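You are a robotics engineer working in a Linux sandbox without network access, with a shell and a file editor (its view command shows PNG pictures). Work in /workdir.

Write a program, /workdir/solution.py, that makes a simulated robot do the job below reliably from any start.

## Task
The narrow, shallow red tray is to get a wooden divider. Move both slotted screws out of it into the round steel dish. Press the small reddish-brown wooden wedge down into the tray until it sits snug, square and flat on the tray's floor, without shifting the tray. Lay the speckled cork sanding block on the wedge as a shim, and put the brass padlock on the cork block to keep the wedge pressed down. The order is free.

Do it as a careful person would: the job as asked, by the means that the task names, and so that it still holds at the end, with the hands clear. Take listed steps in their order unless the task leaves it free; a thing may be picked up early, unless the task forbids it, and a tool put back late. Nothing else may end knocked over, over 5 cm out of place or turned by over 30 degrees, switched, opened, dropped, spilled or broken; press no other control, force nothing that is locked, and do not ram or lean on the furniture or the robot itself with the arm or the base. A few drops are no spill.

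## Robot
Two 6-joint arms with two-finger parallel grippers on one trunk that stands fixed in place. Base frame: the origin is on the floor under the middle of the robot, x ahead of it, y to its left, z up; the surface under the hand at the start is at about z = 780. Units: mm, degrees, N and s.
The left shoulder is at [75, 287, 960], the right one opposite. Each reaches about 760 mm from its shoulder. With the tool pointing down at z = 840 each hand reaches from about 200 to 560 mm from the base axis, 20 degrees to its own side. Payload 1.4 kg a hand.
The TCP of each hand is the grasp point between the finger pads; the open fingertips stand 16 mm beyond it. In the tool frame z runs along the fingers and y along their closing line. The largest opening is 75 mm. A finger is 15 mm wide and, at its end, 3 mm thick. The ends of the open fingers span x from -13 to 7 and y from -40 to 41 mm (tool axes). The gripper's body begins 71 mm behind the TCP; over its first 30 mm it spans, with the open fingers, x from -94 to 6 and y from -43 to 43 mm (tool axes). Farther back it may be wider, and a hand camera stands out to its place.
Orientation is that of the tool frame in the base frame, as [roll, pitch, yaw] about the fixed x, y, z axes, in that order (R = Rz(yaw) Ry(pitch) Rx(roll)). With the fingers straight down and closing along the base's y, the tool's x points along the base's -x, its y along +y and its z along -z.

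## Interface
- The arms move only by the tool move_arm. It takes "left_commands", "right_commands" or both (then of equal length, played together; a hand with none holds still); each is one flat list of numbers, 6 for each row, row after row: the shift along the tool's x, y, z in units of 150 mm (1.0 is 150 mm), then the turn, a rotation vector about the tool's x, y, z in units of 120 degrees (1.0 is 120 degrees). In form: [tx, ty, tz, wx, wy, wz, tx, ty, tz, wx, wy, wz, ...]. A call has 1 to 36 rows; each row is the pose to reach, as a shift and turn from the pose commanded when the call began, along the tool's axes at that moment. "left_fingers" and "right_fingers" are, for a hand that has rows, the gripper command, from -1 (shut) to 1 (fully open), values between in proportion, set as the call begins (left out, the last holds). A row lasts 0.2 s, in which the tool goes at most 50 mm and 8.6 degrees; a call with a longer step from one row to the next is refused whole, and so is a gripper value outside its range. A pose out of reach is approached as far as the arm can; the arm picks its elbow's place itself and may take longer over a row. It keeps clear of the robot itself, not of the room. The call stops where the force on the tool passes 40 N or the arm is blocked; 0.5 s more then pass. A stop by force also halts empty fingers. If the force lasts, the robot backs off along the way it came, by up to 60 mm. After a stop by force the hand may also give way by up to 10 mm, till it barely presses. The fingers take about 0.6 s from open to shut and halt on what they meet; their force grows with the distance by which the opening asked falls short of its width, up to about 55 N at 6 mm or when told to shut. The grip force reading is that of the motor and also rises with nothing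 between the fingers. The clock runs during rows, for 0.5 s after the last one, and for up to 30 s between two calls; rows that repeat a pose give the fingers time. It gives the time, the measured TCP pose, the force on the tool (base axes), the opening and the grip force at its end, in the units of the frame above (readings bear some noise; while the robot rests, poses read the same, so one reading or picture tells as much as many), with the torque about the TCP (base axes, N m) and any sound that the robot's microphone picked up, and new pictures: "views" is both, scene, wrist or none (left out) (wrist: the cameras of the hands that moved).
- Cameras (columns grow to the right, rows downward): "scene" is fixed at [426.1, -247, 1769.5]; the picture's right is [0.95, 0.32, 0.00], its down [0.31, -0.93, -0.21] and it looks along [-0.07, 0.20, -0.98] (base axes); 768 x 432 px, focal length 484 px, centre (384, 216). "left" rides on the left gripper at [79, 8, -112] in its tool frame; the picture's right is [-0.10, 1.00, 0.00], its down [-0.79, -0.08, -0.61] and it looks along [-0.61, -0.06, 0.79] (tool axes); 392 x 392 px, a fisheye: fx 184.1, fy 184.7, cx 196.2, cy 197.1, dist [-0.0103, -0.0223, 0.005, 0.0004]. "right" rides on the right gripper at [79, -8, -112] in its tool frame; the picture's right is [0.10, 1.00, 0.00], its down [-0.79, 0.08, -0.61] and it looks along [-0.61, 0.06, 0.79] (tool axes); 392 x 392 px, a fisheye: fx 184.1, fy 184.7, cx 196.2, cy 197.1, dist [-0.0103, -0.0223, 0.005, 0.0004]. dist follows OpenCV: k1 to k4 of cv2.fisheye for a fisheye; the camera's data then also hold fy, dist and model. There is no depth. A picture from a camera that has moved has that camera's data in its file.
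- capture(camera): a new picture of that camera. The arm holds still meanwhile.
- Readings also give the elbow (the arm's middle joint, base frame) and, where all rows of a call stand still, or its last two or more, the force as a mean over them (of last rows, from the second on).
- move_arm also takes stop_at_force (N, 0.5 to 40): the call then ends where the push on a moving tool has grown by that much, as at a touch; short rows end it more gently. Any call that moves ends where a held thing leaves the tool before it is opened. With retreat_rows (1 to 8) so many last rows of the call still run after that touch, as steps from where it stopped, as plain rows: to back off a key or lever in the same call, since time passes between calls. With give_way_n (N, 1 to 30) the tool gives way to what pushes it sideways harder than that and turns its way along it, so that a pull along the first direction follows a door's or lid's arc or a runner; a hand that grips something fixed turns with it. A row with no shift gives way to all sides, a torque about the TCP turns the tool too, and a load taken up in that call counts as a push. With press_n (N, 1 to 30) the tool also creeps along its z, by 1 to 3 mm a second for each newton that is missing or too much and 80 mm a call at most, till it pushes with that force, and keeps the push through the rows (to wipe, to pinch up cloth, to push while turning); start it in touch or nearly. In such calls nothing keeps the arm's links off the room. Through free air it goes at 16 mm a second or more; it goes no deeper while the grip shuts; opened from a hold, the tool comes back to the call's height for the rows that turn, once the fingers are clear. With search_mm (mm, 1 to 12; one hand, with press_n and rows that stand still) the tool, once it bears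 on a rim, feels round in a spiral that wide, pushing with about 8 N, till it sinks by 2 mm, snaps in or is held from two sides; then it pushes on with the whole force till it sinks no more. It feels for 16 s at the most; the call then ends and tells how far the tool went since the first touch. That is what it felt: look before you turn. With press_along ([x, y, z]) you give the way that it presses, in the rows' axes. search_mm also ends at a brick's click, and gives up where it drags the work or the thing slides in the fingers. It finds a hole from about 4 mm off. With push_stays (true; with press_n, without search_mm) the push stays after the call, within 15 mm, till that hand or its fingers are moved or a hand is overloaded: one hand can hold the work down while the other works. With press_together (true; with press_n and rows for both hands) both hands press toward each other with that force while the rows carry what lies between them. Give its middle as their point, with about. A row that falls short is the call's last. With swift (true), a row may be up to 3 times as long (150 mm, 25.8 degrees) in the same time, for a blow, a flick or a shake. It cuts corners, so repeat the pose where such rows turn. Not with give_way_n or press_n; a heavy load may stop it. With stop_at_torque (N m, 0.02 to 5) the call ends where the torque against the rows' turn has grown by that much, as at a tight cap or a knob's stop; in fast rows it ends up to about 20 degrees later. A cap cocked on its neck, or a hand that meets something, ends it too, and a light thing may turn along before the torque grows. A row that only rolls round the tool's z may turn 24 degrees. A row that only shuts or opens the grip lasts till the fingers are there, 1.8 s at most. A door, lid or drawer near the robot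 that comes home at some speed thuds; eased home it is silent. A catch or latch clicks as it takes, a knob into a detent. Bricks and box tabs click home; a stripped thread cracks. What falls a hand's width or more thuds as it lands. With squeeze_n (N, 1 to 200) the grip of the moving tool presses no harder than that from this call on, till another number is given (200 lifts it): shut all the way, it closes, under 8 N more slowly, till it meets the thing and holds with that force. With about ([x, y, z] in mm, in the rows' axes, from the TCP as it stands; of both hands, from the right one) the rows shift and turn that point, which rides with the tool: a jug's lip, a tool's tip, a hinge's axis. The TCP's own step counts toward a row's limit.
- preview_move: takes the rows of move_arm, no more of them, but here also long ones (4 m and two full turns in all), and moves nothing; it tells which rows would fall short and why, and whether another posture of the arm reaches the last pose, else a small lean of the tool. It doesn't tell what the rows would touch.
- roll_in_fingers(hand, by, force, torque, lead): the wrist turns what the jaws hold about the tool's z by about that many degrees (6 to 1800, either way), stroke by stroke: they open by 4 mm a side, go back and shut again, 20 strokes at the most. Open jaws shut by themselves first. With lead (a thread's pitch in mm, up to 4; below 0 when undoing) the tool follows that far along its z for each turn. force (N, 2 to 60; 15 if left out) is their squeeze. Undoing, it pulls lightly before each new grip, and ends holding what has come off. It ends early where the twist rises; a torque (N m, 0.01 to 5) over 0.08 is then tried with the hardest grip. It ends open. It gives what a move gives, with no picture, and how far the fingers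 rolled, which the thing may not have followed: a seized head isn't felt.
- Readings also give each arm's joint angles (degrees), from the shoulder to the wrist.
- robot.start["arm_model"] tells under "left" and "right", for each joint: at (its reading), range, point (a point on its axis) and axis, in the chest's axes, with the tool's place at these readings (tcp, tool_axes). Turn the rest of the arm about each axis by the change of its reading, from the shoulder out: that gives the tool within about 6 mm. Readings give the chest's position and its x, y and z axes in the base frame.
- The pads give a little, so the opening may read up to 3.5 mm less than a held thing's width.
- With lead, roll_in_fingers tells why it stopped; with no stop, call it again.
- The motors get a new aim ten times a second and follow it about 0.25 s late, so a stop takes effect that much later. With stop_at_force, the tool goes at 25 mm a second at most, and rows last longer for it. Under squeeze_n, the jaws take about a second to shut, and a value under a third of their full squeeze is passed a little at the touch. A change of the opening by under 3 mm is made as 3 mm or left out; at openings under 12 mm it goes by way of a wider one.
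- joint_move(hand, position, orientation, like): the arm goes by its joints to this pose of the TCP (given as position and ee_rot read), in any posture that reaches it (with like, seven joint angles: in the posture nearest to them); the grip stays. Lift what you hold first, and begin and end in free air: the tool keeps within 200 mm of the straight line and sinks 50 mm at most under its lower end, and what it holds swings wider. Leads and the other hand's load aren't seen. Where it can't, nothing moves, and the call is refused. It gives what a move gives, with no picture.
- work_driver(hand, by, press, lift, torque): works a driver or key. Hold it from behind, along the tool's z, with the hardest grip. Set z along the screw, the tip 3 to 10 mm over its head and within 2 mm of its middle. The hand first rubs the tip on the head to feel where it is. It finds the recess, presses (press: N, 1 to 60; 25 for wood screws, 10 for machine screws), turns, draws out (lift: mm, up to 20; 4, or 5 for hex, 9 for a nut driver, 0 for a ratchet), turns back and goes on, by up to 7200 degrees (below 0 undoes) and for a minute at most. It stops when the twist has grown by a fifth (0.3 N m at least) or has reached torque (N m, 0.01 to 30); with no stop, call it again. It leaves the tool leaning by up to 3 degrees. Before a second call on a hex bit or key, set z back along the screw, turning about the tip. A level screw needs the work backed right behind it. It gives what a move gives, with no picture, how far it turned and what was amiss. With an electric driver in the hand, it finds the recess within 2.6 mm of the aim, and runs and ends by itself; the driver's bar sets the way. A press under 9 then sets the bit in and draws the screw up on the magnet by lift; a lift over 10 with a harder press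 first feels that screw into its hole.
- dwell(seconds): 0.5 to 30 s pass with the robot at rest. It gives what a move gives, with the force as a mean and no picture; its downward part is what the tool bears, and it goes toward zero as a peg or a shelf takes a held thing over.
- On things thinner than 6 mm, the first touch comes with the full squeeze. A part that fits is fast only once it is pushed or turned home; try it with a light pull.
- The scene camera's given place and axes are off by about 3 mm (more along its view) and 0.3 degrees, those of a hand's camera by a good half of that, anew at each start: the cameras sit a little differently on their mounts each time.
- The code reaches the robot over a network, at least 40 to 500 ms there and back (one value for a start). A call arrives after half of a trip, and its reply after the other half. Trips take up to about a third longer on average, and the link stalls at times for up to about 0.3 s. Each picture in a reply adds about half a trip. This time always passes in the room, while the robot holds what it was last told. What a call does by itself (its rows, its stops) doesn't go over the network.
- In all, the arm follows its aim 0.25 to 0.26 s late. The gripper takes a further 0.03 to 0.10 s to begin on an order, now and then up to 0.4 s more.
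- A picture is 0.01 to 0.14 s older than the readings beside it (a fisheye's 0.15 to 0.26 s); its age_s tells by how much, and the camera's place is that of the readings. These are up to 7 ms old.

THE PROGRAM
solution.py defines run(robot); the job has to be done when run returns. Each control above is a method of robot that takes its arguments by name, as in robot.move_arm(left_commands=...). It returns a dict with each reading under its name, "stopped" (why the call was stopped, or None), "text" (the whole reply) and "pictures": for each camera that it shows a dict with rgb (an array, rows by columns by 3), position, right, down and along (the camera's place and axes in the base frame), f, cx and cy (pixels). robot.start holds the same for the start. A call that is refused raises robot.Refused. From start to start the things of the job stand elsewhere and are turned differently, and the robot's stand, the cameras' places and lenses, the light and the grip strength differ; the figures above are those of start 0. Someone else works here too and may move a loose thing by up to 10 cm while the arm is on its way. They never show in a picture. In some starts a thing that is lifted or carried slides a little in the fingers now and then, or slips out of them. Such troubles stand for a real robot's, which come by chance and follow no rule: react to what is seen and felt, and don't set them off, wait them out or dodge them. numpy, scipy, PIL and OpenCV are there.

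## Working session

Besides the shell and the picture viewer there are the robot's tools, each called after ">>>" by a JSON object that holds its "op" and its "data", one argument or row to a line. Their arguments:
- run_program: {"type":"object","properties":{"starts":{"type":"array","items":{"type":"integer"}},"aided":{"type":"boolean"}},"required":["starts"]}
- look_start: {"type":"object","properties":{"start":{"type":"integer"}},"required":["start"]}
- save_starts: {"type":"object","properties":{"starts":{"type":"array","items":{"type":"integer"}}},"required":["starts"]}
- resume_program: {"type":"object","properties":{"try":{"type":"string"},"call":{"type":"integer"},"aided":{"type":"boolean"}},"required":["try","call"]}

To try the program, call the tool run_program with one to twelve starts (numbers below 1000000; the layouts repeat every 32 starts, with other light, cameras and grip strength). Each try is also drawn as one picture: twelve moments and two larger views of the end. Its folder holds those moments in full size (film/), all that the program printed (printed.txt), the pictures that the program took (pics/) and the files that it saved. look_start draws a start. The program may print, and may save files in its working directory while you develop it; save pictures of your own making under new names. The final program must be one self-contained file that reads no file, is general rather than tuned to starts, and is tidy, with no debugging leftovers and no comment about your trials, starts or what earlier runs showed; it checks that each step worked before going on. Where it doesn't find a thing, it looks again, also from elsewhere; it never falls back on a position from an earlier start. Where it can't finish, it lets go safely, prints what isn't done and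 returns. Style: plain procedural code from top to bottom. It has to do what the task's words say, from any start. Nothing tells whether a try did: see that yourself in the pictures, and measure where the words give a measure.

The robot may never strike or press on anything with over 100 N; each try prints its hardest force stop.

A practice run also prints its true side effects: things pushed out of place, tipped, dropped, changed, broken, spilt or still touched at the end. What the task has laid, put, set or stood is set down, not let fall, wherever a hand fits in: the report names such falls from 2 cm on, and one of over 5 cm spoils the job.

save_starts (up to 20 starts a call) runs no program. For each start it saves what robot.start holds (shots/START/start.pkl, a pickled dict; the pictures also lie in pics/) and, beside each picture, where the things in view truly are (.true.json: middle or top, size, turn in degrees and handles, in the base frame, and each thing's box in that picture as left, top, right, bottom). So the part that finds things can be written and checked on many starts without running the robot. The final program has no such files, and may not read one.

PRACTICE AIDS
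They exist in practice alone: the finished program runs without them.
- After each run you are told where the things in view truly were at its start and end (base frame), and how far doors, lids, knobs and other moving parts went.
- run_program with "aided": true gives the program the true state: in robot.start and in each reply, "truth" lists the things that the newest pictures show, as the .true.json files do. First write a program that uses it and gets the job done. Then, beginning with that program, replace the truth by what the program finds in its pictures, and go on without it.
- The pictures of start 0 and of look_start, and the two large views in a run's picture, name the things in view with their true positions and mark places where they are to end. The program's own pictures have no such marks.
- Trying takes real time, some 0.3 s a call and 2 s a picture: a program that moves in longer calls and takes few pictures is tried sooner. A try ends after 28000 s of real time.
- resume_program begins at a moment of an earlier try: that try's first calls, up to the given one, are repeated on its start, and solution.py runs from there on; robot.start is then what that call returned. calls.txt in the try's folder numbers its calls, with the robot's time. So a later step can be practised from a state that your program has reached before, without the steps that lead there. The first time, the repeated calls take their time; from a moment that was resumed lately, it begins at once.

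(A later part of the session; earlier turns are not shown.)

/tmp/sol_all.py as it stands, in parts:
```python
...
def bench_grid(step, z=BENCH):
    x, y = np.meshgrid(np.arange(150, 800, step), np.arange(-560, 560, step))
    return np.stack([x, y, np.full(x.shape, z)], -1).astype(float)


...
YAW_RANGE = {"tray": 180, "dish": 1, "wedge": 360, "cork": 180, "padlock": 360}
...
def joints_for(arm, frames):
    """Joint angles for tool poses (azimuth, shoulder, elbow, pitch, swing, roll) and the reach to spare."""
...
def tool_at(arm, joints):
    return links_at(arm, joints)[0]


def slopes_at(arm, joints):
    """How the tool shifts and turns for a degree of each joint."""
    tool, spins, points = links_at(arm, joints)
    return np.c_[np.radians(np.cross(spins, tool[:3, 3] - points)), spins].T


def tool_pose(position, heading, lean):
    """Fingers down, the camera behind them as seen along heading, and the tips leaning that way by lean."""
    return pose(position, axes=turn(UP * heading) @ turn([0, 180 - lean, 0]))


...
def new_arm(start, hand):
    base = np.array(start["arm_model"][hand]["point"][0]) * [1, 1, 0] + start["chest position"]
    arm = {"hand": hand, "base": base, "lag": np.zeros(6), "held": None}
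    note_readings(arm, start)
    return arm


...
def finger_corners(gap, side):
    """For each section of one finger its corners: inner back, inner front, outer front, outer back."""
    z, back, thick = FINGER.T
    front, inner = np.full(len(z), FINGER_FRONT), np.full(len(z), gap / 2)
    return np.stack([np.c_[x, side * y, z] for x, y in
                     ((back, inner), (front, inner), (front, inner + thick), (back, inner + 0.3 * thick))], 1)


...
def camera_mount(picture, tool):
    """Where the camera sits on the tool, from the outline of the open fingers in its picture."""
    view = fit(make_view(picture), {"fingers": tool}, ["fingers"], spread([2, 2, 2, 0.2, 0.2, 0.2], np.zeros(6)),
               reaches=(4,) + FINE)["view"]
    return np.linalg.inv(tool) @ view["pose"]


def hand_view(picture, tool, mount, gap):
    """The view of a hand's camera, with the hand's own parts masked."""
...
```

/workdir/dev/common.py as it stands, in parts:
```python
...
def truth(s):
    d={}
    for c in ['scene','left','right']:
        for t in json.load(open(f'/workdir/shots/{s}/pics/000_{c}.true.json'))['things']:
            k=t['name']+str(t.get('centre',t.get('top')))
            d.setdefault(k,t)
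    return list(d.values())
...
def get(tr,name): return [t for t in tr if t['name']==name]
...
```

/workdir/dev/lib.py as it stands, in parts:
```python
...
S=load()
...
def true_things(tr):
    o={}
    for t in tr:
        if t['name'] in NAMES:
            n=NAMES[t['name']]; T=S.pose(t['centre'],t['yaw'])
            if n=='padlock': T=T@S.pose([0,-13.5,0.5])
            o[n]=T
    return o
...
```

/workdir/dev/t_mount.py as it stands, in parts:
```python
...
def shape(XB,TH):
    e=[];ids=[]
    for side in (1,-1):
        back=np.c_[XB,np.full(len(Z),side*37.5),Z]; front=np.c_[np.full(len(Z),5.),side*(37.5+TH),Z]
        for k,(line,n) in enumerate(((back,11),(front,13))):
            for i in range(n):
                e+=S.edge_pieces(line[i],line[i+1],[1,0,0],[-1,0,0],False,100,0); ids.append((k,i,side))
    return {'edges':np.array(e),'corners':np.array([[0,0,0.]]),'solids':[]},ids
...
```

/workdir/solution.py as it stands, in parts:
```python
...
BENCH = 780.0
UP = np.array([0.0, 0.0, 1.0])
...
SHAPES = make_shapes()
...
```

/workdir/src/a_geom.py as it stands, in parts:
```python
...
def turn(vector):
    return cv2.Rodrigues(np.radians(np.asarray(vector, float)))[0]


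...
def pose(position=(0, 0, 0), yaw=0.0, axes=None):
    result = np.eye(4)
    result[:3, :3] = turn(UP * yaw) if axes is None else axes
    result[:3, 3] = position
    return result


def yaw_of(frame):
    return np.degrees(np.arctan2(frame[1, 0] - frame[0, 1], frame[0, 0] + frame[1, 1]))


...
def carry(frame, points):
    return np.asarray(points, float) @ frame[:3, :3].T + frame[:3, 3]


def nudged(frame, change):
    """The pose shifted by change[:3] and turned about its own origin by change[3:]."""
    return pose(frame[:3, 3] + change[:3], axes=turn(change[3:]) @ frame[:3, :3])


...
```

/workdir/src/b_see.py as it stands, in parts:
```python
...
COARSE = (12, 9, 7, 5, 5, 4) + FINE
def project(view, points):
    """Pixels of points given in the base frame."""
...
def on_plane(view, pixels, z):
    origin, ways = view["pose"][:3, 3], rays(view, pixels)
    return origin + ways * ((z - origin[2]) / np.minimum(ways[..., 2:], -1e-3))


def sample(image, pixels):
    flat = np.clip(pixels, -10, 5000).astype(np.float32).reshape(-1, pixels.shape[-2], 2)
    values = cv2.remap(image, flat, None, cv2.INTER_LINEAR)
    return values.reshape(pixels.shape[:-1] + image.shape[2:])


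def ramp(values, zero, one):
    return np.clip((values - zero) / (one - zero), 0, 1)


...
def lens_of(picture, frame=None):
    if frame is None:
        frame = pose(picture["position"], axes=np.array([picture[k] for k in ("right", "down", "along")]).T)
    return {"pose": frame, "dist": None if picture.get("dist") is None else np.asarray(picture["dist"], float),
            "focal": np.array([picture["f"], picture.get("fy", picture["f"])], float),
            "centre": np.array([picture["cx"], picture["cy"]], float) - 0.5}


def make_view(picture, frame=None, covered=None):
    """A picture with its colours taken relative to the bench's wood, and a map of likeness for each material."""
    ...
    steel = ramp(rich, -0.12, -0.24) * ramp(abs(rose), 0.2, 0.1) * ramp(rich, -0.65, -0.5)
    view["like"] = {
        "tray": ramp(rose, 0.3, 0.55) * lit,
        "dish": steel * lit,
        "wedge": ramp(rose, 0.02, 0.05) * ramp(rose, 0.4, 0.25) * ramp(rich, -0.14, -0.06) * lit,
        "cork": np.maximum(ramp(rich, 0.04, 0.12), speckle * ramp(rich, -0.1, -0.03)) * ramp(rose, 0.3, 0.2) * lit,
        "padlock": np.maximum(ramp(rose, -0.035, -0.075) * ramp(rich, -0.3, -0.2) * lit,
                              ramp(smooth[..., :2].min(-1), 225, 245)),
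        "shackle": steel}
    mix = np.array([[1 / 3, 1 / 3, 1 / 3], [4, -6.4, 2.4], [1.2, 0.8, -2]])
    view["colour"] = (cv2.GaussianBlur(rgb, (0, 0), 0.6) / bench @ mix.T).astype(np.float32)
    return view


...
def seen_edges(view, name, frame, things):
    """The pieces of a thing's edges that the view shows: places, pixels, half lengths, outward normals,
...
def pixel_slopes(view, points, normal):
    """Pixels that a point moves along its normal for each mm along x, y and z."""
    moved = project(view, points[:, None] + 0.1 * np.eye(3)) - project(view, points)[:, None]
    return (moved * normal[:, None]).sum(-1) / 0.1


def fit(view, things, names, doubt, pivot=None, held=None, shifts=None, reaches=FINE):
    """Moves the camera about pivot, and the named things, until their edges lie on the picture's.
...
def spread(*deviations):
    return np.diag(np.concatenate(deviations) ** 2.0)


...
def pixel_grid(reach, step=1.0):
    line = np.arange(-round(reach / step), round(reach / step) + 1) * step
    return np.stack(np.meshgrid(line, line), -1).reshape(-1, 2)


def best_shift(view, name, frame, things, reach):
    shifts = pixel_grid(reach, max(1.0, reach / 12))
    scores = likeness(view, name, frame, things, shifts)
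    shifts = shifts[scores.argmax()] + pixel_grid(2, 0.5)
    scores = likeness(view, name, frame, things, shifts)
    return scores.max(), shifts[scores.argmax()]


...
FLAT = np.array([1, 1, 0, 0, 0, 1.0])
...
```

View /tmp/m.png

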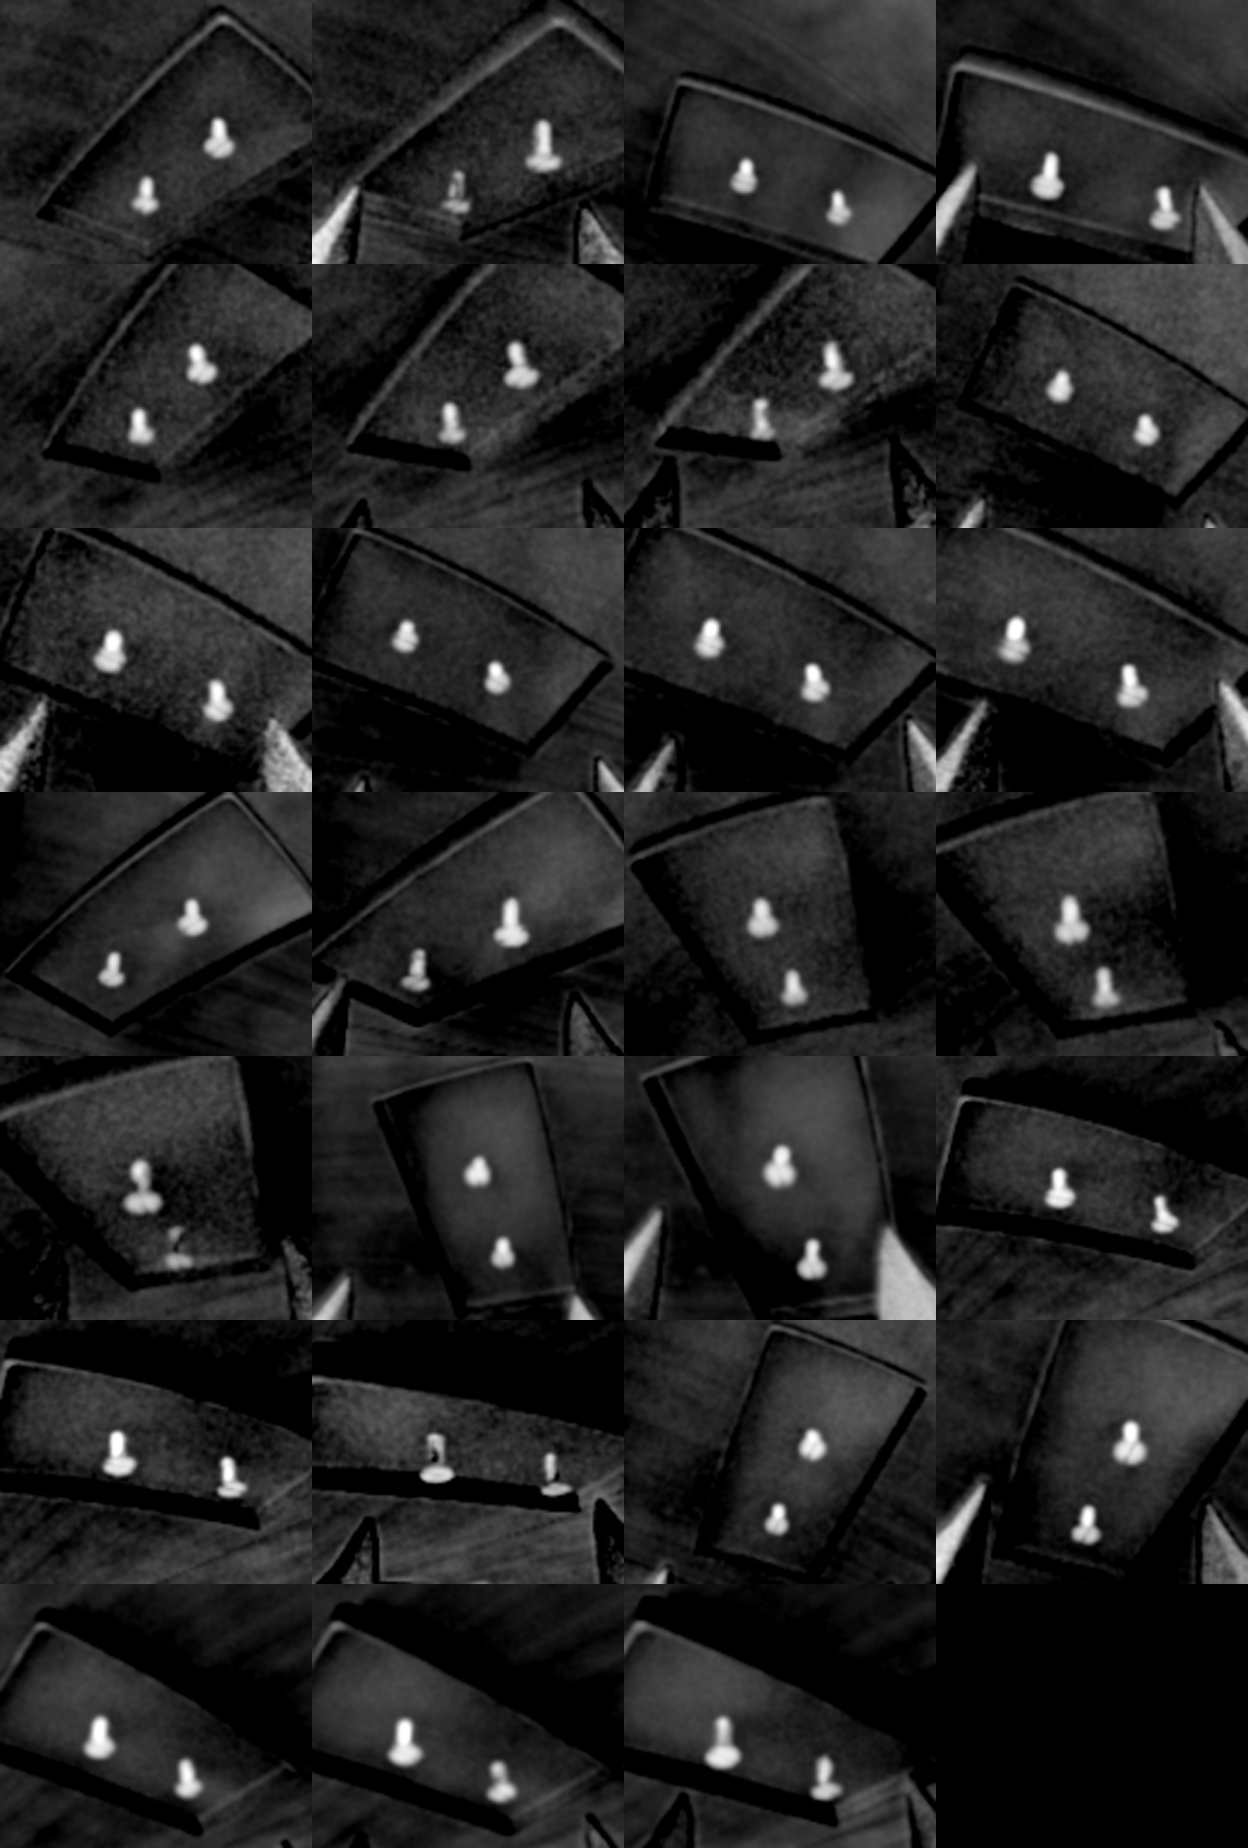

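```bash
cd /workdir; python - <<'E'
p='src/b_see.py'; s=open(p).read()
s=s.replace('''        "shackle": steel}
''','''        "shackle": steel,
        "screw": ramp(smooth / bench @ [-0.45, -0.55, 1] / ((smooth / bench).mean(-1) + 0.05), 0, 0.4).astype(np.float32),
        "bench": plain}
''')
s+='''

def screw_at(spot, floor, axis=None):
    """A screw that stands head up on the plane floor, or lies there with its head towards the yaw axis."""
    if axis is None:
        return pose([spot[0], spot[1], floor + 6.5])
    return pose([spot[0], spot[1], floor + 3.4], axes=turn(UP * axis) @ turn([0, 77, 0]))


def match_screw(view, frame, reach):
    """Shifts a screw's pose, by up to reach mm on its level, to where its outline fits the picture best."""
    middle = project(view, frame[:3, 3])
    step = 0.4 * view["focal"][0] / np.linalg.norm(frame[:3, 3] - view["pose"][:3, 3])
    head, neck, tip = [(project(view, carry(frame, ring)) - middle) / step + 30 for ring in SHAPES["screw"]["rings"]]
    outline = np.zeros((61, 61), np.float32)
    for part in (np.vstack([head, neck]), np.vstack([neck, tip])):
        cv2.fillConvexPoly(outline, cv2.convexHull((16 * part).round().astype(np.int32)), 1, shift=4)
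    outline = cv2.GaussianBlur(outline, (0, 0), 1 / step)
    slack = int(reach / 0.4)
    spots = middle + step * pixel_grid(30 + slack).reshape(61 + 2 * slack, -1, 2)
    patch = sample(view["like"]["screw"] * view["free"], spots)
    scores = cv2.matchTemplate(patch, outline, cv2.TM_CCOEFF_NORMED)
    scores *= ramp(cv2.matchTemplate(patch, outline - outline.mean(), cv2.TM_CCORR) / outline.var() / outline.size, 0.1, 0.4)
    _, score, _, best = cv2.minMaxLoc(scores)
    return score, pose(on_plane(view, middle + step * (np.array(best) - slack), frame[2, 3]), axes=frame[:3, :3])


def search_screw(view, spot, floor, reach):
    """The best of the ways in which a screw may rest near this spot, and how well it fits."""
    standing = screw_at(spot, floor)
    score, frame = match_screw(view, standing, reach)
    trials = [(score + 0.03, frame), match_screw(view, standing @ pose(axes=turn([180, 0, 0])), reach)]
    trials += [match_screw(view, screw_at(spot, floor, axis), reach) for axis in range(0, 360, 15)]
    return max(trials, key=lambda trial: trial[0])
'''
open(p,'w').write(s)
E
cat > src/e_map.py <<'E'


# ---------------------------------------------------------------- the map

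# The map holds the things' poses, the scene camera's pose and each arm's error, with one covariance for them all.
# An arm's error is made of offsets of its joints, a shift in the tool frame, a shift and a turn of its base,
# and a remainder that wanders as the arm changes its posture.
THINGS = ("tray", "dish", "cork", "wedge", "padlock")
ARM_DOUBT = np.array([0.1, 0.5, 0.5, 2.5, 1.2, 0.85, 1, 1, 4.6, 9.5, 2, 2, 0.5, 0.5, 0.5, 1, 1, 1, 0.3, 0.3, 0.3])
WANDER = np.repeat([1.0, 0.37], 3)
SLOTS = dict(zip(("scene", "left", "right") + THINGS, np.split(np.arange(78), [6, 27, 48, 54, 60, 66, 72])))
ROUGH = np.array([12, 12, 0, 0, 0, 10.0])
TRAY_FLOOR = DISH_FLOOR = BENCH + 4


def new_world(robot):
    start = robot.start
    world = {"robot": robot, "arms": {}, "things": {}, "scene": lens_of(start["pictures"]["scene"])["pose"],
             "doubt": spread([3, 3, 5, 0.3, 0.3, 0.3], ARM_DOUBT, ARM_DOUBT, np.zeros(30))}
    for hand in ("left", "right"):
        arm = world["arms"][hand] = new_arm(start, hand)
        arm.update(mount=camera_mount(start["pictures"][hand], arm["read"]), error=np.zeros(21), seen_at=arm["joints"])
    return world


def error_slopes(arm, joints):
    """How each part of an arm's error moves its tool."""
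    tool, zero, one = tool_at(arm, joints), np.zeros((3, 3)), np.eye(3)
    lever = np.radians(np.cross(one, tool[:3, 3] - arm["base"])).T
    return np.hstack([slopes_at(arm, joints), np.block([[tool[:3, :3], one, lever], [zero, zero, one]]), np.eye(6)])


def true_tool(arm):
    return nudged(arm["read"], error_slopes(arm, arm["joints"]) @ arm["error"])


def reading_for(arm, frame):
    """What the arm has to read for its tool to be truly at this pose."""
    reading = frame
    for _ in range(3):
        error = error_slopes(arm, joints_for(arm, reading)[0][0]) @ arm["error"]
        reading = pose(frame[:3, 3] - error[:3], axes=turn(-error[3:]) @ frame[:3, :3])
    return reading


def enter(world, name, frame, deviations=ROUGH):
    """Puts a thing on the map, forgetting where it was."""
    world["things"][name] = frame
    if name in SLOTS:
        slot = SLOTS[name]
        world["doubt"][slot] = world["doubt"][:, slot] = 0
        world["doubt"][slot, slot] = np.square(deviations)


def is_within(frame, other, name, margin=0.0):
    """Whether the pose is over the outline of the named thing, which lies at other."""
    spot = carry(np.linalg.inv(other), frame[:3, 3])
    return cv2.pointPolygonTest(SHAPES[name]["outline"].astype(np.float32), spot[:2].tolist(), True) > -margin


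def expected_shift(world, view, camera, pivot, name):
    """The covariance, in pixels, of where a thing shows in the view."""
    points = np.tile(world["things"][name][:3, 3], (2, 1))
    slope = pixel_slopes(view, points, np.eye(2))
    rows = -np.c_[slope, np.radians(np.cross(points - pivot, slope))] @ camera
    rows[:, SLOTS[name][:3]] += slope
    return rows @ world["doubt"] @ rows.T + 2.0 ** 2 * np.eye(2)


def observe(world, view, camera, pivot, held=None):
    """Corrects the map by a view. Camera tells how the map's unknowns move that view about pivot, and held is the
    name and pose of a thing in that hand. Gives the corrected view, with the poses of the things that it confirms."""
    things = {name: world["things"][name] for name in THINGS if name in world["things"]}
    things.update([held] if held else [])
    shifts = {}
    for name, frame in things.items():
        pixels = seen_edges(view, name, frame, things)[1]
        if len(pixels) < 8 or sample(view["free"], pixels).sum() < 6:
            continue
        own = held is not None and name == held[0]
        doubt = 16 * np.eye(2) if own else expected_shift(world, view, camera, pivot, name)
        score, shift = best_shift(view, name, frame, things, min(30, 3.5 * np.sqrt(np.linalg.eigvalsh(doubt)[1])))
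        if score > 0.42:
            shifts[name] = shift
    while shifts:
        names = list(shifts)
        rows = np.vstack([camera] + [np.eye(78)[SLOTS[name]] * (name in world["things"]) for name in names])
        prior = rows @ world["doubt"] @ rows.T + spread(
            [0.2, 0.2, 0.2, 0.05, 0.05, 0.05],
            *[[0.2, 0.2, 0.1, 0.1, 0.1, 0.2] if name in world["things"] else [2, 2, 1.5, 3, 3, 3] for name in names])
        result = fit(view, things, names, prior, pivot, held and held[0], shifts, COARSE)
        worst = min(names, key=lambda name: result["met"][name][0])
        trace(world, "fit", view=view, result=result, prior=prior, shifts=dict(shifts))
        if result["met"][worst][0] > 0.45:
            break
        del shifts[worst]
    else:
        return {**view, "seen": {}}

    gain = world["doubt"] @ rows.T @ np.linalg.inv(prior)
    world["doubt"] -= gain @ (prior - result["doubt"]) @ gain.T
    world["doubt"] = (world["doubt"] + world["doubt"].T) / 2
    change = gain @ result["change"]
    world["scene"] = nudged(world["scene"], change[SLOTS["scene"]])
    for hand, arm in world["arms"].items():
        arm["error"] = arm["error"] + change[SLOTS[hand]]
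    for name in set(THINGS) & set(world["things"]):
        world["things"][name] = nudged(world["things"][name], change[SLOTS[name]])
        world["doubt"][SLOTS[name], SLOTS[name]] += (0.2 * FLAT) ** 2 * (name in names)
    return {**result["view"], "seen": {name: result["things"][name] for name in names}}


def look_from_above(world, picture=None):
    picture = picture or world["robot"].capture(camera="scene")["pictures"]["scene"]
    view = make_view(picture, world["scene"])
    return {**observe(world, view, np.eye(78)[SLOTS["scene"]], world["scene"][:3, 3]), "picture": picture}


def look(world, arm, picture=None):
    """Corrects the map, and the pose of what the hand holds, by a picture of that hand's camera."""
    hand = arm["hand"]
    picture = picture or world["robot"].capture(camera=hand)["pictures"][hand]
    travelled = np.linalg.norm((arm["joints"] - arm["seen_at"]) * [1, 1, 0.7, 0.5, 0.7, 0.5])
    world["doubt"][SLOTS[hand][-6:], SLOTS[hand][-6:]] += WANDER ** 2 * (travelled / 50 + 0.1)
    arm["seen_at"] = arm["joints"]
    camera = np.zeros((6, 78))
    camera[:, SLOTS[hand]] = error_slopes(arm, arm["joints"])
    tool = true_tool(arm)
    held = (arm["held"], tool @ arm["in_hand"]) if arm["held"] in THINGS else None
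    view = observe(world, hand_view(picture, tool, arm["mount"], arm["gap"]), camera, tool[:3, 3], held)
    if arm["held"] in view["seen"]:
        arm["in_hand"] = arm["mount"] @ np.linalg.inv(view["pose"]) @ view["seen"][arm["held"]]
    trace(world, "look", arm=arm, view=view)
    return {**view, "picture": picture}
E
```

```text
(no output)
```

```bash
cd /workdir; cat > src/f_plan.py <<'E'


# ---------------------------------------------------------------- choosing arms and grips

# Ways to grip: the point between the pads and the hand's heading in the thing's frame, the width there, and a cost.
GRIPS = {"wedge": [((1, 2.5), 75, 45.5, 0), ((2, 1.5), 3, 37, 4)],
         "cork": [((0, 0), 0, 62, 0)],
         "padlock": [((0, 2), 90, 40, 0)]}
TIP_HEIGHT = {"screw": 4.5, "wedge": 9.5, "cork": 10, "padlock": 3.5}
SQUEEZE = {"screw": 12, "wedge": 30, "cork": 25, "padlock": 35}
LEANS = (-20, -10, 0, 10, 18, 24, 30, 35, 39, 43)
HEADINGS = range(-180, 180, 15)


def box_points(xs, ys, zs):
    return np.stack(np.meshgrid(xs, ys, zs), -1).reshape(-1, 3).astype(float)


HAND_BODY = np.vstack([box_points([70, 88, 106], [-28, -14, 0, 14, 28], [-138, -121, -104]),
                       box_points([-94, -44, 6], [-43, 0, 43], [-101, -71])])


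def finger_points(gap):
    corners = np.vstack([finger_corners(gap, side) for side in (1, -1)])
    return np.concatenate([corners, (corners + np.roll(corners, 1, 1))[:, ::2] / 2], 1).reshape(-1, 3)


def tips_at(point, heading, lean, depth=0.0):
    """The tool pose that has the fingertips as low as the point, and the pads' lowest depth mm around it."""
    axes = tool_pose(np.zeros(3), heading, lean)[:3, :3]
    pinch, lowest = axes @ [0, 0, 16 - 0.55 * depth], (finger_points(0) @ axes[2]).min()
    return pose(point - np.array([pinch[0], pinch[1], lowest]), axes=axes)


def underside(name, frame):
    corners = np.vstack(SHAPES[name].get("rings", SHAPES[name]["corners"]))
    return carry(frame, corners)[:, 2].min()


def grips_on(name, frame):
    """The tool poses that grip a thing, the widths that they span, and their costs."""
    tips, depth = underside(name, frame) + TIP_HEIGHT[name], SHAPES[name]["height"] - TIP_HEIGHT[name]
    if name != "screw":
        ways = [(carry(frame, [*point, 0]), yaw_of(frame) + heading + back, width, cost)
                for point, heading, width, cost in GRIPS[name] for back in (0, 180)]
    elif abs(frame[2, 2]) > 0.7:
        ways = [(frame[:3, 3], heading, 10, 0) for heading in HEADINGS]
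    else:
        axis, tips = np.degrees(np.arctan2(frame[1, 2], frame[0, 2])), tips - 3
        ways = [(carry(frame, [0, 0, 4]), axis + slant + back, 10, abs(slant) / 10)
                for slant in (-20, 0, 20) for back in (0, 180)]
    grips = [(tips_at([*point[:2], tips], heading, lean, depth), width, cost)
             for point, heading, width, cost in ways for lean in LEANS]
    return [np.array(column) for column in zip(*grips)]


def opening_for(width):
    return min(75.0, width + 18)


def strain(arm, frames):
    """What it costs an arm to hold its tool at these poses. Stretched out it moves coarsely."""
    frames, error = np.array(frames), arm["error"]
    frames[:, :3, 3] += 15 * UP - error[9:12] - error[15:18] - frames[:, :3, :3] @ error[6:9]
    joints, spare = joints_for(arm, frames)
    lean = np.degrees(np.arccos(np.clip(-frames[:, 2, 2], -1, 1)))
    cost = (lean / 25) ** 2 + (np.maximum(55 - joints[:, 2], 0) / 14) ** 2 + (joints[:, 5] / 95) ** 4
    return np.where(spare > 5, cost, np.inf)


def obstacles(world, ignore=()):
    listed = list(world["things"].items()) + [("screw", frame) for frame in world["other screws"]]
    return [(name, frame) for name, frame in listed if not any(frame is world["things"].get(n) for n in ignore)]


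def room_around(world, frames, points, ignore):
    """For each tool pose, the least distance from these points of the hand to a thing."""
    spots = points @ frames[:, :3, :3].transpose(0, 2, 1) + frames[:, None, :3, 3]
    least = np.full(spots.shape[:2], np.inf)
    for name, frame in obstacles(world, ignore):
        local = carry(np.linalg.inv(frame), spots)
        near = (abs(local) < abs(SHAPES[name]["corners"]).max(0) + 50).all(-1)
        for normals, offsets in SHAPES[name]["solids"]:
            least[near] = np.minimum(least[near], (local[near] @ normals.T - offsets).max(1))
    return least.min(1), spots[..., 2].min(1) - BENCH


def effort(world, arm, frames, gap, ignore):
    """The strain of these tool poses, and more where the hand comes close to something."""
    frames = np.asarray(frames)
    cost = strain(arm, frames)
    able = np.isfinite(cost)
    if able.any():
        fingers = room_around(world, frames[able], finger_points(gap), ignore)[0]
        body = np.minimum(*room_around(world, frames[able], HAND_BODY, ()))
        cost[able] += np.where((fingers > 0) & (body > 5), 3 * ramp(fingers, 7, 0) ** 2 + 4 * ramp(body, 25, 5) ** 2, np.inf)
    return cost


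def wedge_middle(world):
    return carry(world["things"]["wedge"], [0.5, 0.8, 0])


def places_for(world, name):
    """The poses in which a thing is to end, with their costs."""
    things = world["things"]
    tray, height = things["tray"], SHAPES[name]["height"]
    if name == "wedge":
        return [(pose([*tray[:2, 3], TRAY_FLOOR + height / 2], yaw_of(tray) + yaw), 0) for yaw in (-90, 90)]
    below = "wedge" if name == "cork" else "cork"
    middle = pose([*wedge_middle(world)[:2], things[below][2, 3] + (SHAPES[below]["height"] + height) / 2])
    centring = pose([0, -4 if name == "padlock" else 0, 0])
    return [(middle @ pose(yaw=yaw_of(tray if name == "cork" else things["cork"]) + yaw) @ centring,
             0.6 * (yaw % 90 != 0)) for yaw in HEADINGS]


def endings(world, arm, name, in_hand, width, spot=None):
    """The best way for this arm to put down what it holds like this: cost, and a number that names the way."""
    frames, costs = ending_poses(world, name, in_hand, spot)
    costs = costs + effort(world, arm, frames, width + 8, (name, "dish") if name == "screw" else (name,))
    return costs.min(), costs.argmin()


def ending_poses(world, name, in_hand, spot=None):
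    """The tool poses that leave a thing in its place, or on the given spot of the bench, with their costs."""
    if spot is not None and name != "screw":
        return np.array([spot @ np.linalg.inv(in_hand)]), np.zeros(1)
    if name == "screw":
        aside = 30 * (-1) ** world["screws in dish"]
        point = world["things"]["dish"][:3, 3] * [1, 1, 0] + [0, aside, DISH_FLOOR + 12]
        point = point if spot is None else np.r_[spot[:2, 3], BENCH + 7]
        return SCREW_DROPS + pose(point) - np.eye(4), np.zeros(len(SCREW_DROPS))
    frames, costs = zip(*places_for(world, name))
    return np.array(frames) @ np.linalg.inv(in_hand), np.array(costs, float)


SCREW_DROPS = np.array([tips_at(np.zeros(3), heading, lean, 8) for heading in HEADINGS for lean in LEANS[2:]])


def best_grip(world, name, frame, spot=None):
    """The cheapest way to take a thing from this pose to its place or to the spot: cost, arm, grip and width."""
    tools, widths, costs = grips_on(name, frame)
    best = (np.inf, None, None, 0)
    for arm in world["arms"].values():
        taking = costs.astype(float)
        for width in set(widths):
            taking[widths == width] += effort(world, arm, tools[widths == width], opening_for(width), (name,))
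        for index in np.argsort(taking)[:1 if name == "screw" else None]:
            if taking[index] >= best[0]:
                break
            in_hand = np.linalg.inv(tools[index]) @ frame
            cost = taking[index] + endings(world, arm, name, in_hand, widths[index], spot)[0]
            if cost < best[0]:
                best = (cost, arm, np.linalg.inv(in_hand), widths[index])
    return best


def free_spots(world, name):
    """Spots of bare bench with room for the thing and the fingers, the most central first."""
    grid = bench_grid(10)
    bare = sample(world["overview"]["like"]["bench"], project(world["overview"], grid)) > 0.5
    bare = cv2.medianBlur(bare.astype(np.uint8), 3)
    for other, frame in obstacles(world, (name,)):
        corners = (carry(frame, SHAPES[other]["corners"])[:, :2] - grid[0, 0, :2]) / 10
        cv2.fillConvexPoly(bare, cv2.convexHull(corners.round().astype(np.int32)), 0)
    room = 10 * cv2.distanceTransform(np.pad(bare, 1), cv2.DIST_L2, 5)[1:-1, 1:-1]
    spots = grid[room > np.linalg.norm(SHAPES[name]["outline"], axis=1).max() + 20]
    chosen = []
    for spot in sorted(spots, key=lambda spot: np.hypot(spot[0] - 350, 0.7 * spot[1])):
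        if len(chosen) < 4 and all(np.linalg.norm(spot - other) > 70 for other in chosen):
            chosen.append(spot)
    return chosen


def plan_transfer(world, name):
    """Arm, grip and width for taking a thing, and the spot where it has to be put down on the way, if any."""
    frame = world["things"][name]
    cost, *way = best_grip(world, name, frame)
    best = (cost, *way, None)
    for point in free_spots(world, name) if cost > 12 else []:
        for yaw in range(0, 1 if name == "screw" else YAW_RANGE[name], 30):
            spot = pose(point + UP * SHAPES[name]["height"] / 2, yaw)
            cost, *way = best_grip(world, name, frame, spot)
            if cost + 5 < best[0]:
                cost += 5 + best_grip(world, name, spot)[0]
                best = min(best, (cost, *way, spot), key=lambda plan: plan[0])
    trace(world, "plan", name=name, plan=best)
    return best[1:] if np.isfinite(best[0]) else None
E
cat > dev/t_plan.py <<'E'
from lib import *
import time
S.trace=lambda w,k,**d: LAST.update(d)
LAST={}
class R: pass
def desc(arm,T):
    q,sp=S.joints_for(arm,T); return f"L{np.degrees(np.arccos(-T[2,2])):2.0f} e{q[0][2]:3.0f} r{q[0][5]:4.0f}"
for s in (map(int,sys.argv[1:]) if sys.argv[1:] else range(32)):
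    r=R(); r.start=start(s); w=S.new_world(r); w['things']=true_things(truth(s)); w['other screws']=[]; w['screws in dish']=0
    w['overview']=S.make_view(r.start['pictures']['scene']); t0=time.time(); o=f'{s:2d}'
    tr=w['things']['tray']; w['things']['screw']=S.screw_at(S.carry(tr,[25,0,0]),784); w['other screws']=[S.screw_at(S.carry(tr,[-20,0,0]),784)]
    for n in ['screw','wedge','cork','padlock']:
        for k in range(2):
            p=S.plan_transfer(w,n)
            if p is None: o+=f' | {n[:3]} NONE'; break
            arm,grip,width,spot=p; ih=np.linalg.inv(grip); c,i=S.endings(w,arm,n,ih,width,spot); E=S.ending_poses(w,n,ih,spot)[0][i]
            o+=f" | {n[0]}{'*' if spot is not None else ''}{'X' if width==37 else ''} {arm['hand'][0]} {LAST['plan'][0]:4.1f} {desc(arm,w['things'][n]@grip)}>{desc(arm,E)[4:8]}"
            w['things'][n]=E@ih if spot is None else spot
            if spot is None: break
        if n=='screw': del w['things']['screw']; w['other screws']=[]
        elif p is None: w['things'][n]=S.places_for(w,n)[0][0]
    print(o,f'{time.time()-t0:.1f}s')
E
cd dev; python t_plan.py
```

```text
 0 | s r  3.4 L24 e 53 r  -6>e 52 | w r  3.2 L18 e 93 r   6>e 49 | c r  1.6 L18 e 80 r -53>e 47 | p r  3.3 L24 e103 r -86>e 57 0.1s
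 1 | s l  9.3 L43 e 30 r  -3>e 55 | w r 12.7 L43 e107 r  -0>e 26 | c r  7.6 L39 e 64 r-101>e 44 | p r  6.6 L39 e 67 r -34>e 44 1.2s
 2 | s l  1.8 L30 e 58 r   1>e 59 | w* r 11.9 L18 e 45 r -42>e 83 | w l  5.0 L30 e 69 r -31>e 43 | c r  6.2 L39 e 63 r -81>e 50 | p r  5.9 L39 e 91 r -14>e 50 1.0s
 3 | s r  3.0 L24 e 59 r   6>e 50 | w r  2.9 L18 e125 r  38>e 58 | c r  1.1 L18 e103 r -30>e 55 | p r  2.6 L18 e 79 r -86>e 51 0.1s
 4 | s l  3.9 L39 e 50 r   2>e 61 | w* r 13.3 L10 e 58 r -17>e 78 | w l  8.0 L43 e 59 r -32>e 46 | c r  9.8 L43 e 65 r -11>e 32 | p l  8.6 L43 e122 r -24>e 42 1.2s
 5 | s r  3.5 L10 e 59 r   2>e 54 | w r  3.9 L24 e 43 r -30>e 73 | c r  1.0 L18 e108 r  -4>e 60 | p r  1.9 L18 e 90 r  49>e 57 0.1s
 6 | s l  4.7 L39 e 43 r  -6>e 49 | w r  3.7 L24 e 67 r  60>e 47 | c r  2.9 L24 e 67 r  88>e 50 | p r  5.3 L24 e 40 r -84>e 48 0.1s
 7 | s r  1.5 L10 e 61 r  -1>e 58 | w r  2.5 L10 e 89 r -33>e 65 | c r  0.6 L10 e100 r -50>e 52 | p r  1.5 L10 e120 r -50>e 50 0.1s
 8 | s r  2.7 L 0 e 55 r -58>e 50 | w r  1.5 L10 e 78 r  60>e 53 | c r  0.5 L10 e 71 r  16>e 51 | p r  2.5 L18 e 45 r   1>e 62 0.1s
 9 | s l  3.1 L35 e 49 r   6>e 63 | w r  3.2 L10 e 70 r  57>e 56 | c r  1.6 L18 e103 r -38>e 47 | p l  4.9 L35 e112 r  -2>e 51 0.1s
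10 | s r  1.7 L10 e 50 r  -5>e 58 | w r  1.4 L10 e 79 r  -6>e 58 | c r  0.5 L10 e115 r  62>e 56 | p r  1.2 L10 e 94 r -38>e 53 0.1s
11 | s l  5.6 L39 e 48 r   0>e 55 | wX l  9.3 L39 e 76 r  13>e 47 | c r  7.2 L43 e103 r   8>e 45 | p l  8.4 L39 e 48 r  93>e 44 0.1s
12 | s l  4.5 L43 e 45 r   6>e 55 | wX r  6.4 L24 e 90 r   9>e 46 | c r  2.9 L30 e112 r  -7>e 55 | p r  3.7 L30 e 81 r  39>e 54 0.1s
13 | s l  6.1 L43 e 51 r  -4>e 50 | w r  8.1 L43 e 90 r  65>e 48 | c r  5.4 L39 e 69 r   3>e 47 | p r 10.2 L43 e 30 r -33>e 55 0.1s
14 | s r  3.8 L24 e 57 r   6>e 53 | w r  2.2 L18 e113 r -52>e 53 | c r  1.5 L18 e109 r  57>e 50 | p r  2.5 L18 e 79 r -69>e 48 0.1s
15 | s l  3.5 L24 e 47 r   6>e 49 | w r  8.8 L43 e 81 r  87>e 44 | cor NONE | p l  3.3 L24 e 96 r   9>e 52 0.1s
16 | s l  1.5 L10 e 56 r   2>e 58 | w l  4.0 L24 e 49 r  -0>e 72 | c r  6.3 L43 e 51 r -25>e 50 | p l  1.9 L18 e 93 r  38>e 54 0.1s
17 | s l  2.3 L30 e 48 r   6>e 53 | w r  3.1 L10 e 87 r -49>e 43 | c r  1.1 L18 e 93 r -21>e 54 | p r  2.0 L18 e 93 r  36>e 52 0.1s
18 | s l  3.6 L35 e 48 r   1>e 48 | w l  8.8 L43 e 75 r -44>e 40 | c r  7.5 L43 e 53 r -65>e 41 | p l  8.0 L39 e 94 r -79>e 41 0.1s
19 | s r  2.5 L10 e 61 r   1>e 57 | w r  1.5 L 0 e 76 r  10>e 50 | c r  0.6 L10 e 75 r  67>e 57 | p r  1.8 L18 e 56 r  39>e 68 0.1s
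20 | s l  0.9 L18 e 62 r   6>e 56 | w r  2.1 L18 e 93 r  43>e 54 | c r  1.6 L18 e 88 r  62>e 49 | p l  2.0 L18 e 85 r -65>e 61 0.1s
21 | s l  2.9 L35 e 52 r  -2>e 56 | w l  6.9 L39 e 60 r  57>e 46 | c r  4.8 L35 e115 r  -2>e 49 | p r  6.8 L35 e 52 r -97>e 49 0.1s
22 | s r  3.7 L18 e 56 r   3>e 47 | w r  3.0 L24 e 92 r  42>e 55 | c r  2.4 L24 e102 r  28>e 47 | p r  3.9 L30 e 51 r -48>e 55 0.1s
23 | s r  5.7 L24 e 49 r   4>e 41 | w r  3.0 L18 e 89 r -56>e 44 | c r  1.9 L24 e102 r -11>e 53 | p r  5.2 L35 e 46 r  18>e 70 0.1s
24 | s l  3.7 L43 e 49 r  -2>e 63 | w l  6.2 L35 e 57 r  -9>e 42 | c r  4.9 L35 e 61 r -68>e 52 | p r  5.9 L35 e 73 r -96>e 51 0.1s
25 | s l  2.4 L35 e 54 r  -0>e 56 | wX r 10.7 L43 e101 r  14>e 46 | c r  6.1 L39 e 95 r -57>e 47 | p l  5.3 L30 e 65 r -47>e 43 0.1s
26 | s l  4.4 L43 e 46 r  -6>e 59 | wX r  6.9 L30 e112 r   7>e 55 | c r  4.0 L30 e 50 r -90>e 52 | p* l  9.1 L 0 e 79 r  60> e 6 | p r  3.9 L30 e 82 r  46>e 51 1.2s
27 | s r  2.5 L10 e 64 r   5>e 55 | w r  1.5 L10 e105 r  28>e 51 | c r  1.0 L10 e 78 r  71>e 49 | p r  2.6 L24 e 54 r  28>e 72 0.1s
28 | s l  1.8 L30 e 55 r  -5>e 56 | w r  4.4 L24 e110 r -65>e 48 | c r  2.1 L24 e103 r  10>e 51 | p r  3.2 L24 e 74 r -50>e 48 0.1s
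29 | s r  3.4 L10 e 49 r   7>e 51 | w r  2.2 L18 e 82 r   6>e 52 | c r  1.9 L18 e 94 r  84>e 50 | p r  2.4 L18 e 66 r  41>e 47 0.1s
30 | s l  4.3 L39 e 44 r   6>e 52 | w r  3.5 L18 e 85 r -71>e 50 | c r  1.5 L18 e 92 r  31>e 48 | p r  2.6 L24 e 88 r -21>e 57 0.1s
31 | s l  3.1 L35 e 50 r  -4>e 63 | wX r  6.9 L30 e104 r  27>e 55 | c r  3.0 L30 e 67 r  -0>e 51 | p r  3.9 L30 e 85 r  35>e 50 0.1s/workdir/dev/t_plan.py:7: RuntimeWarning: invalid value encountered in arccos
  q,sp=S.joints_for(arm,T); return f"L{np.degrees(np.arccos(-T[2,2])):2.0f} e{q[0][2]:3.0f} r{q[0][5]:4.0f}"
```

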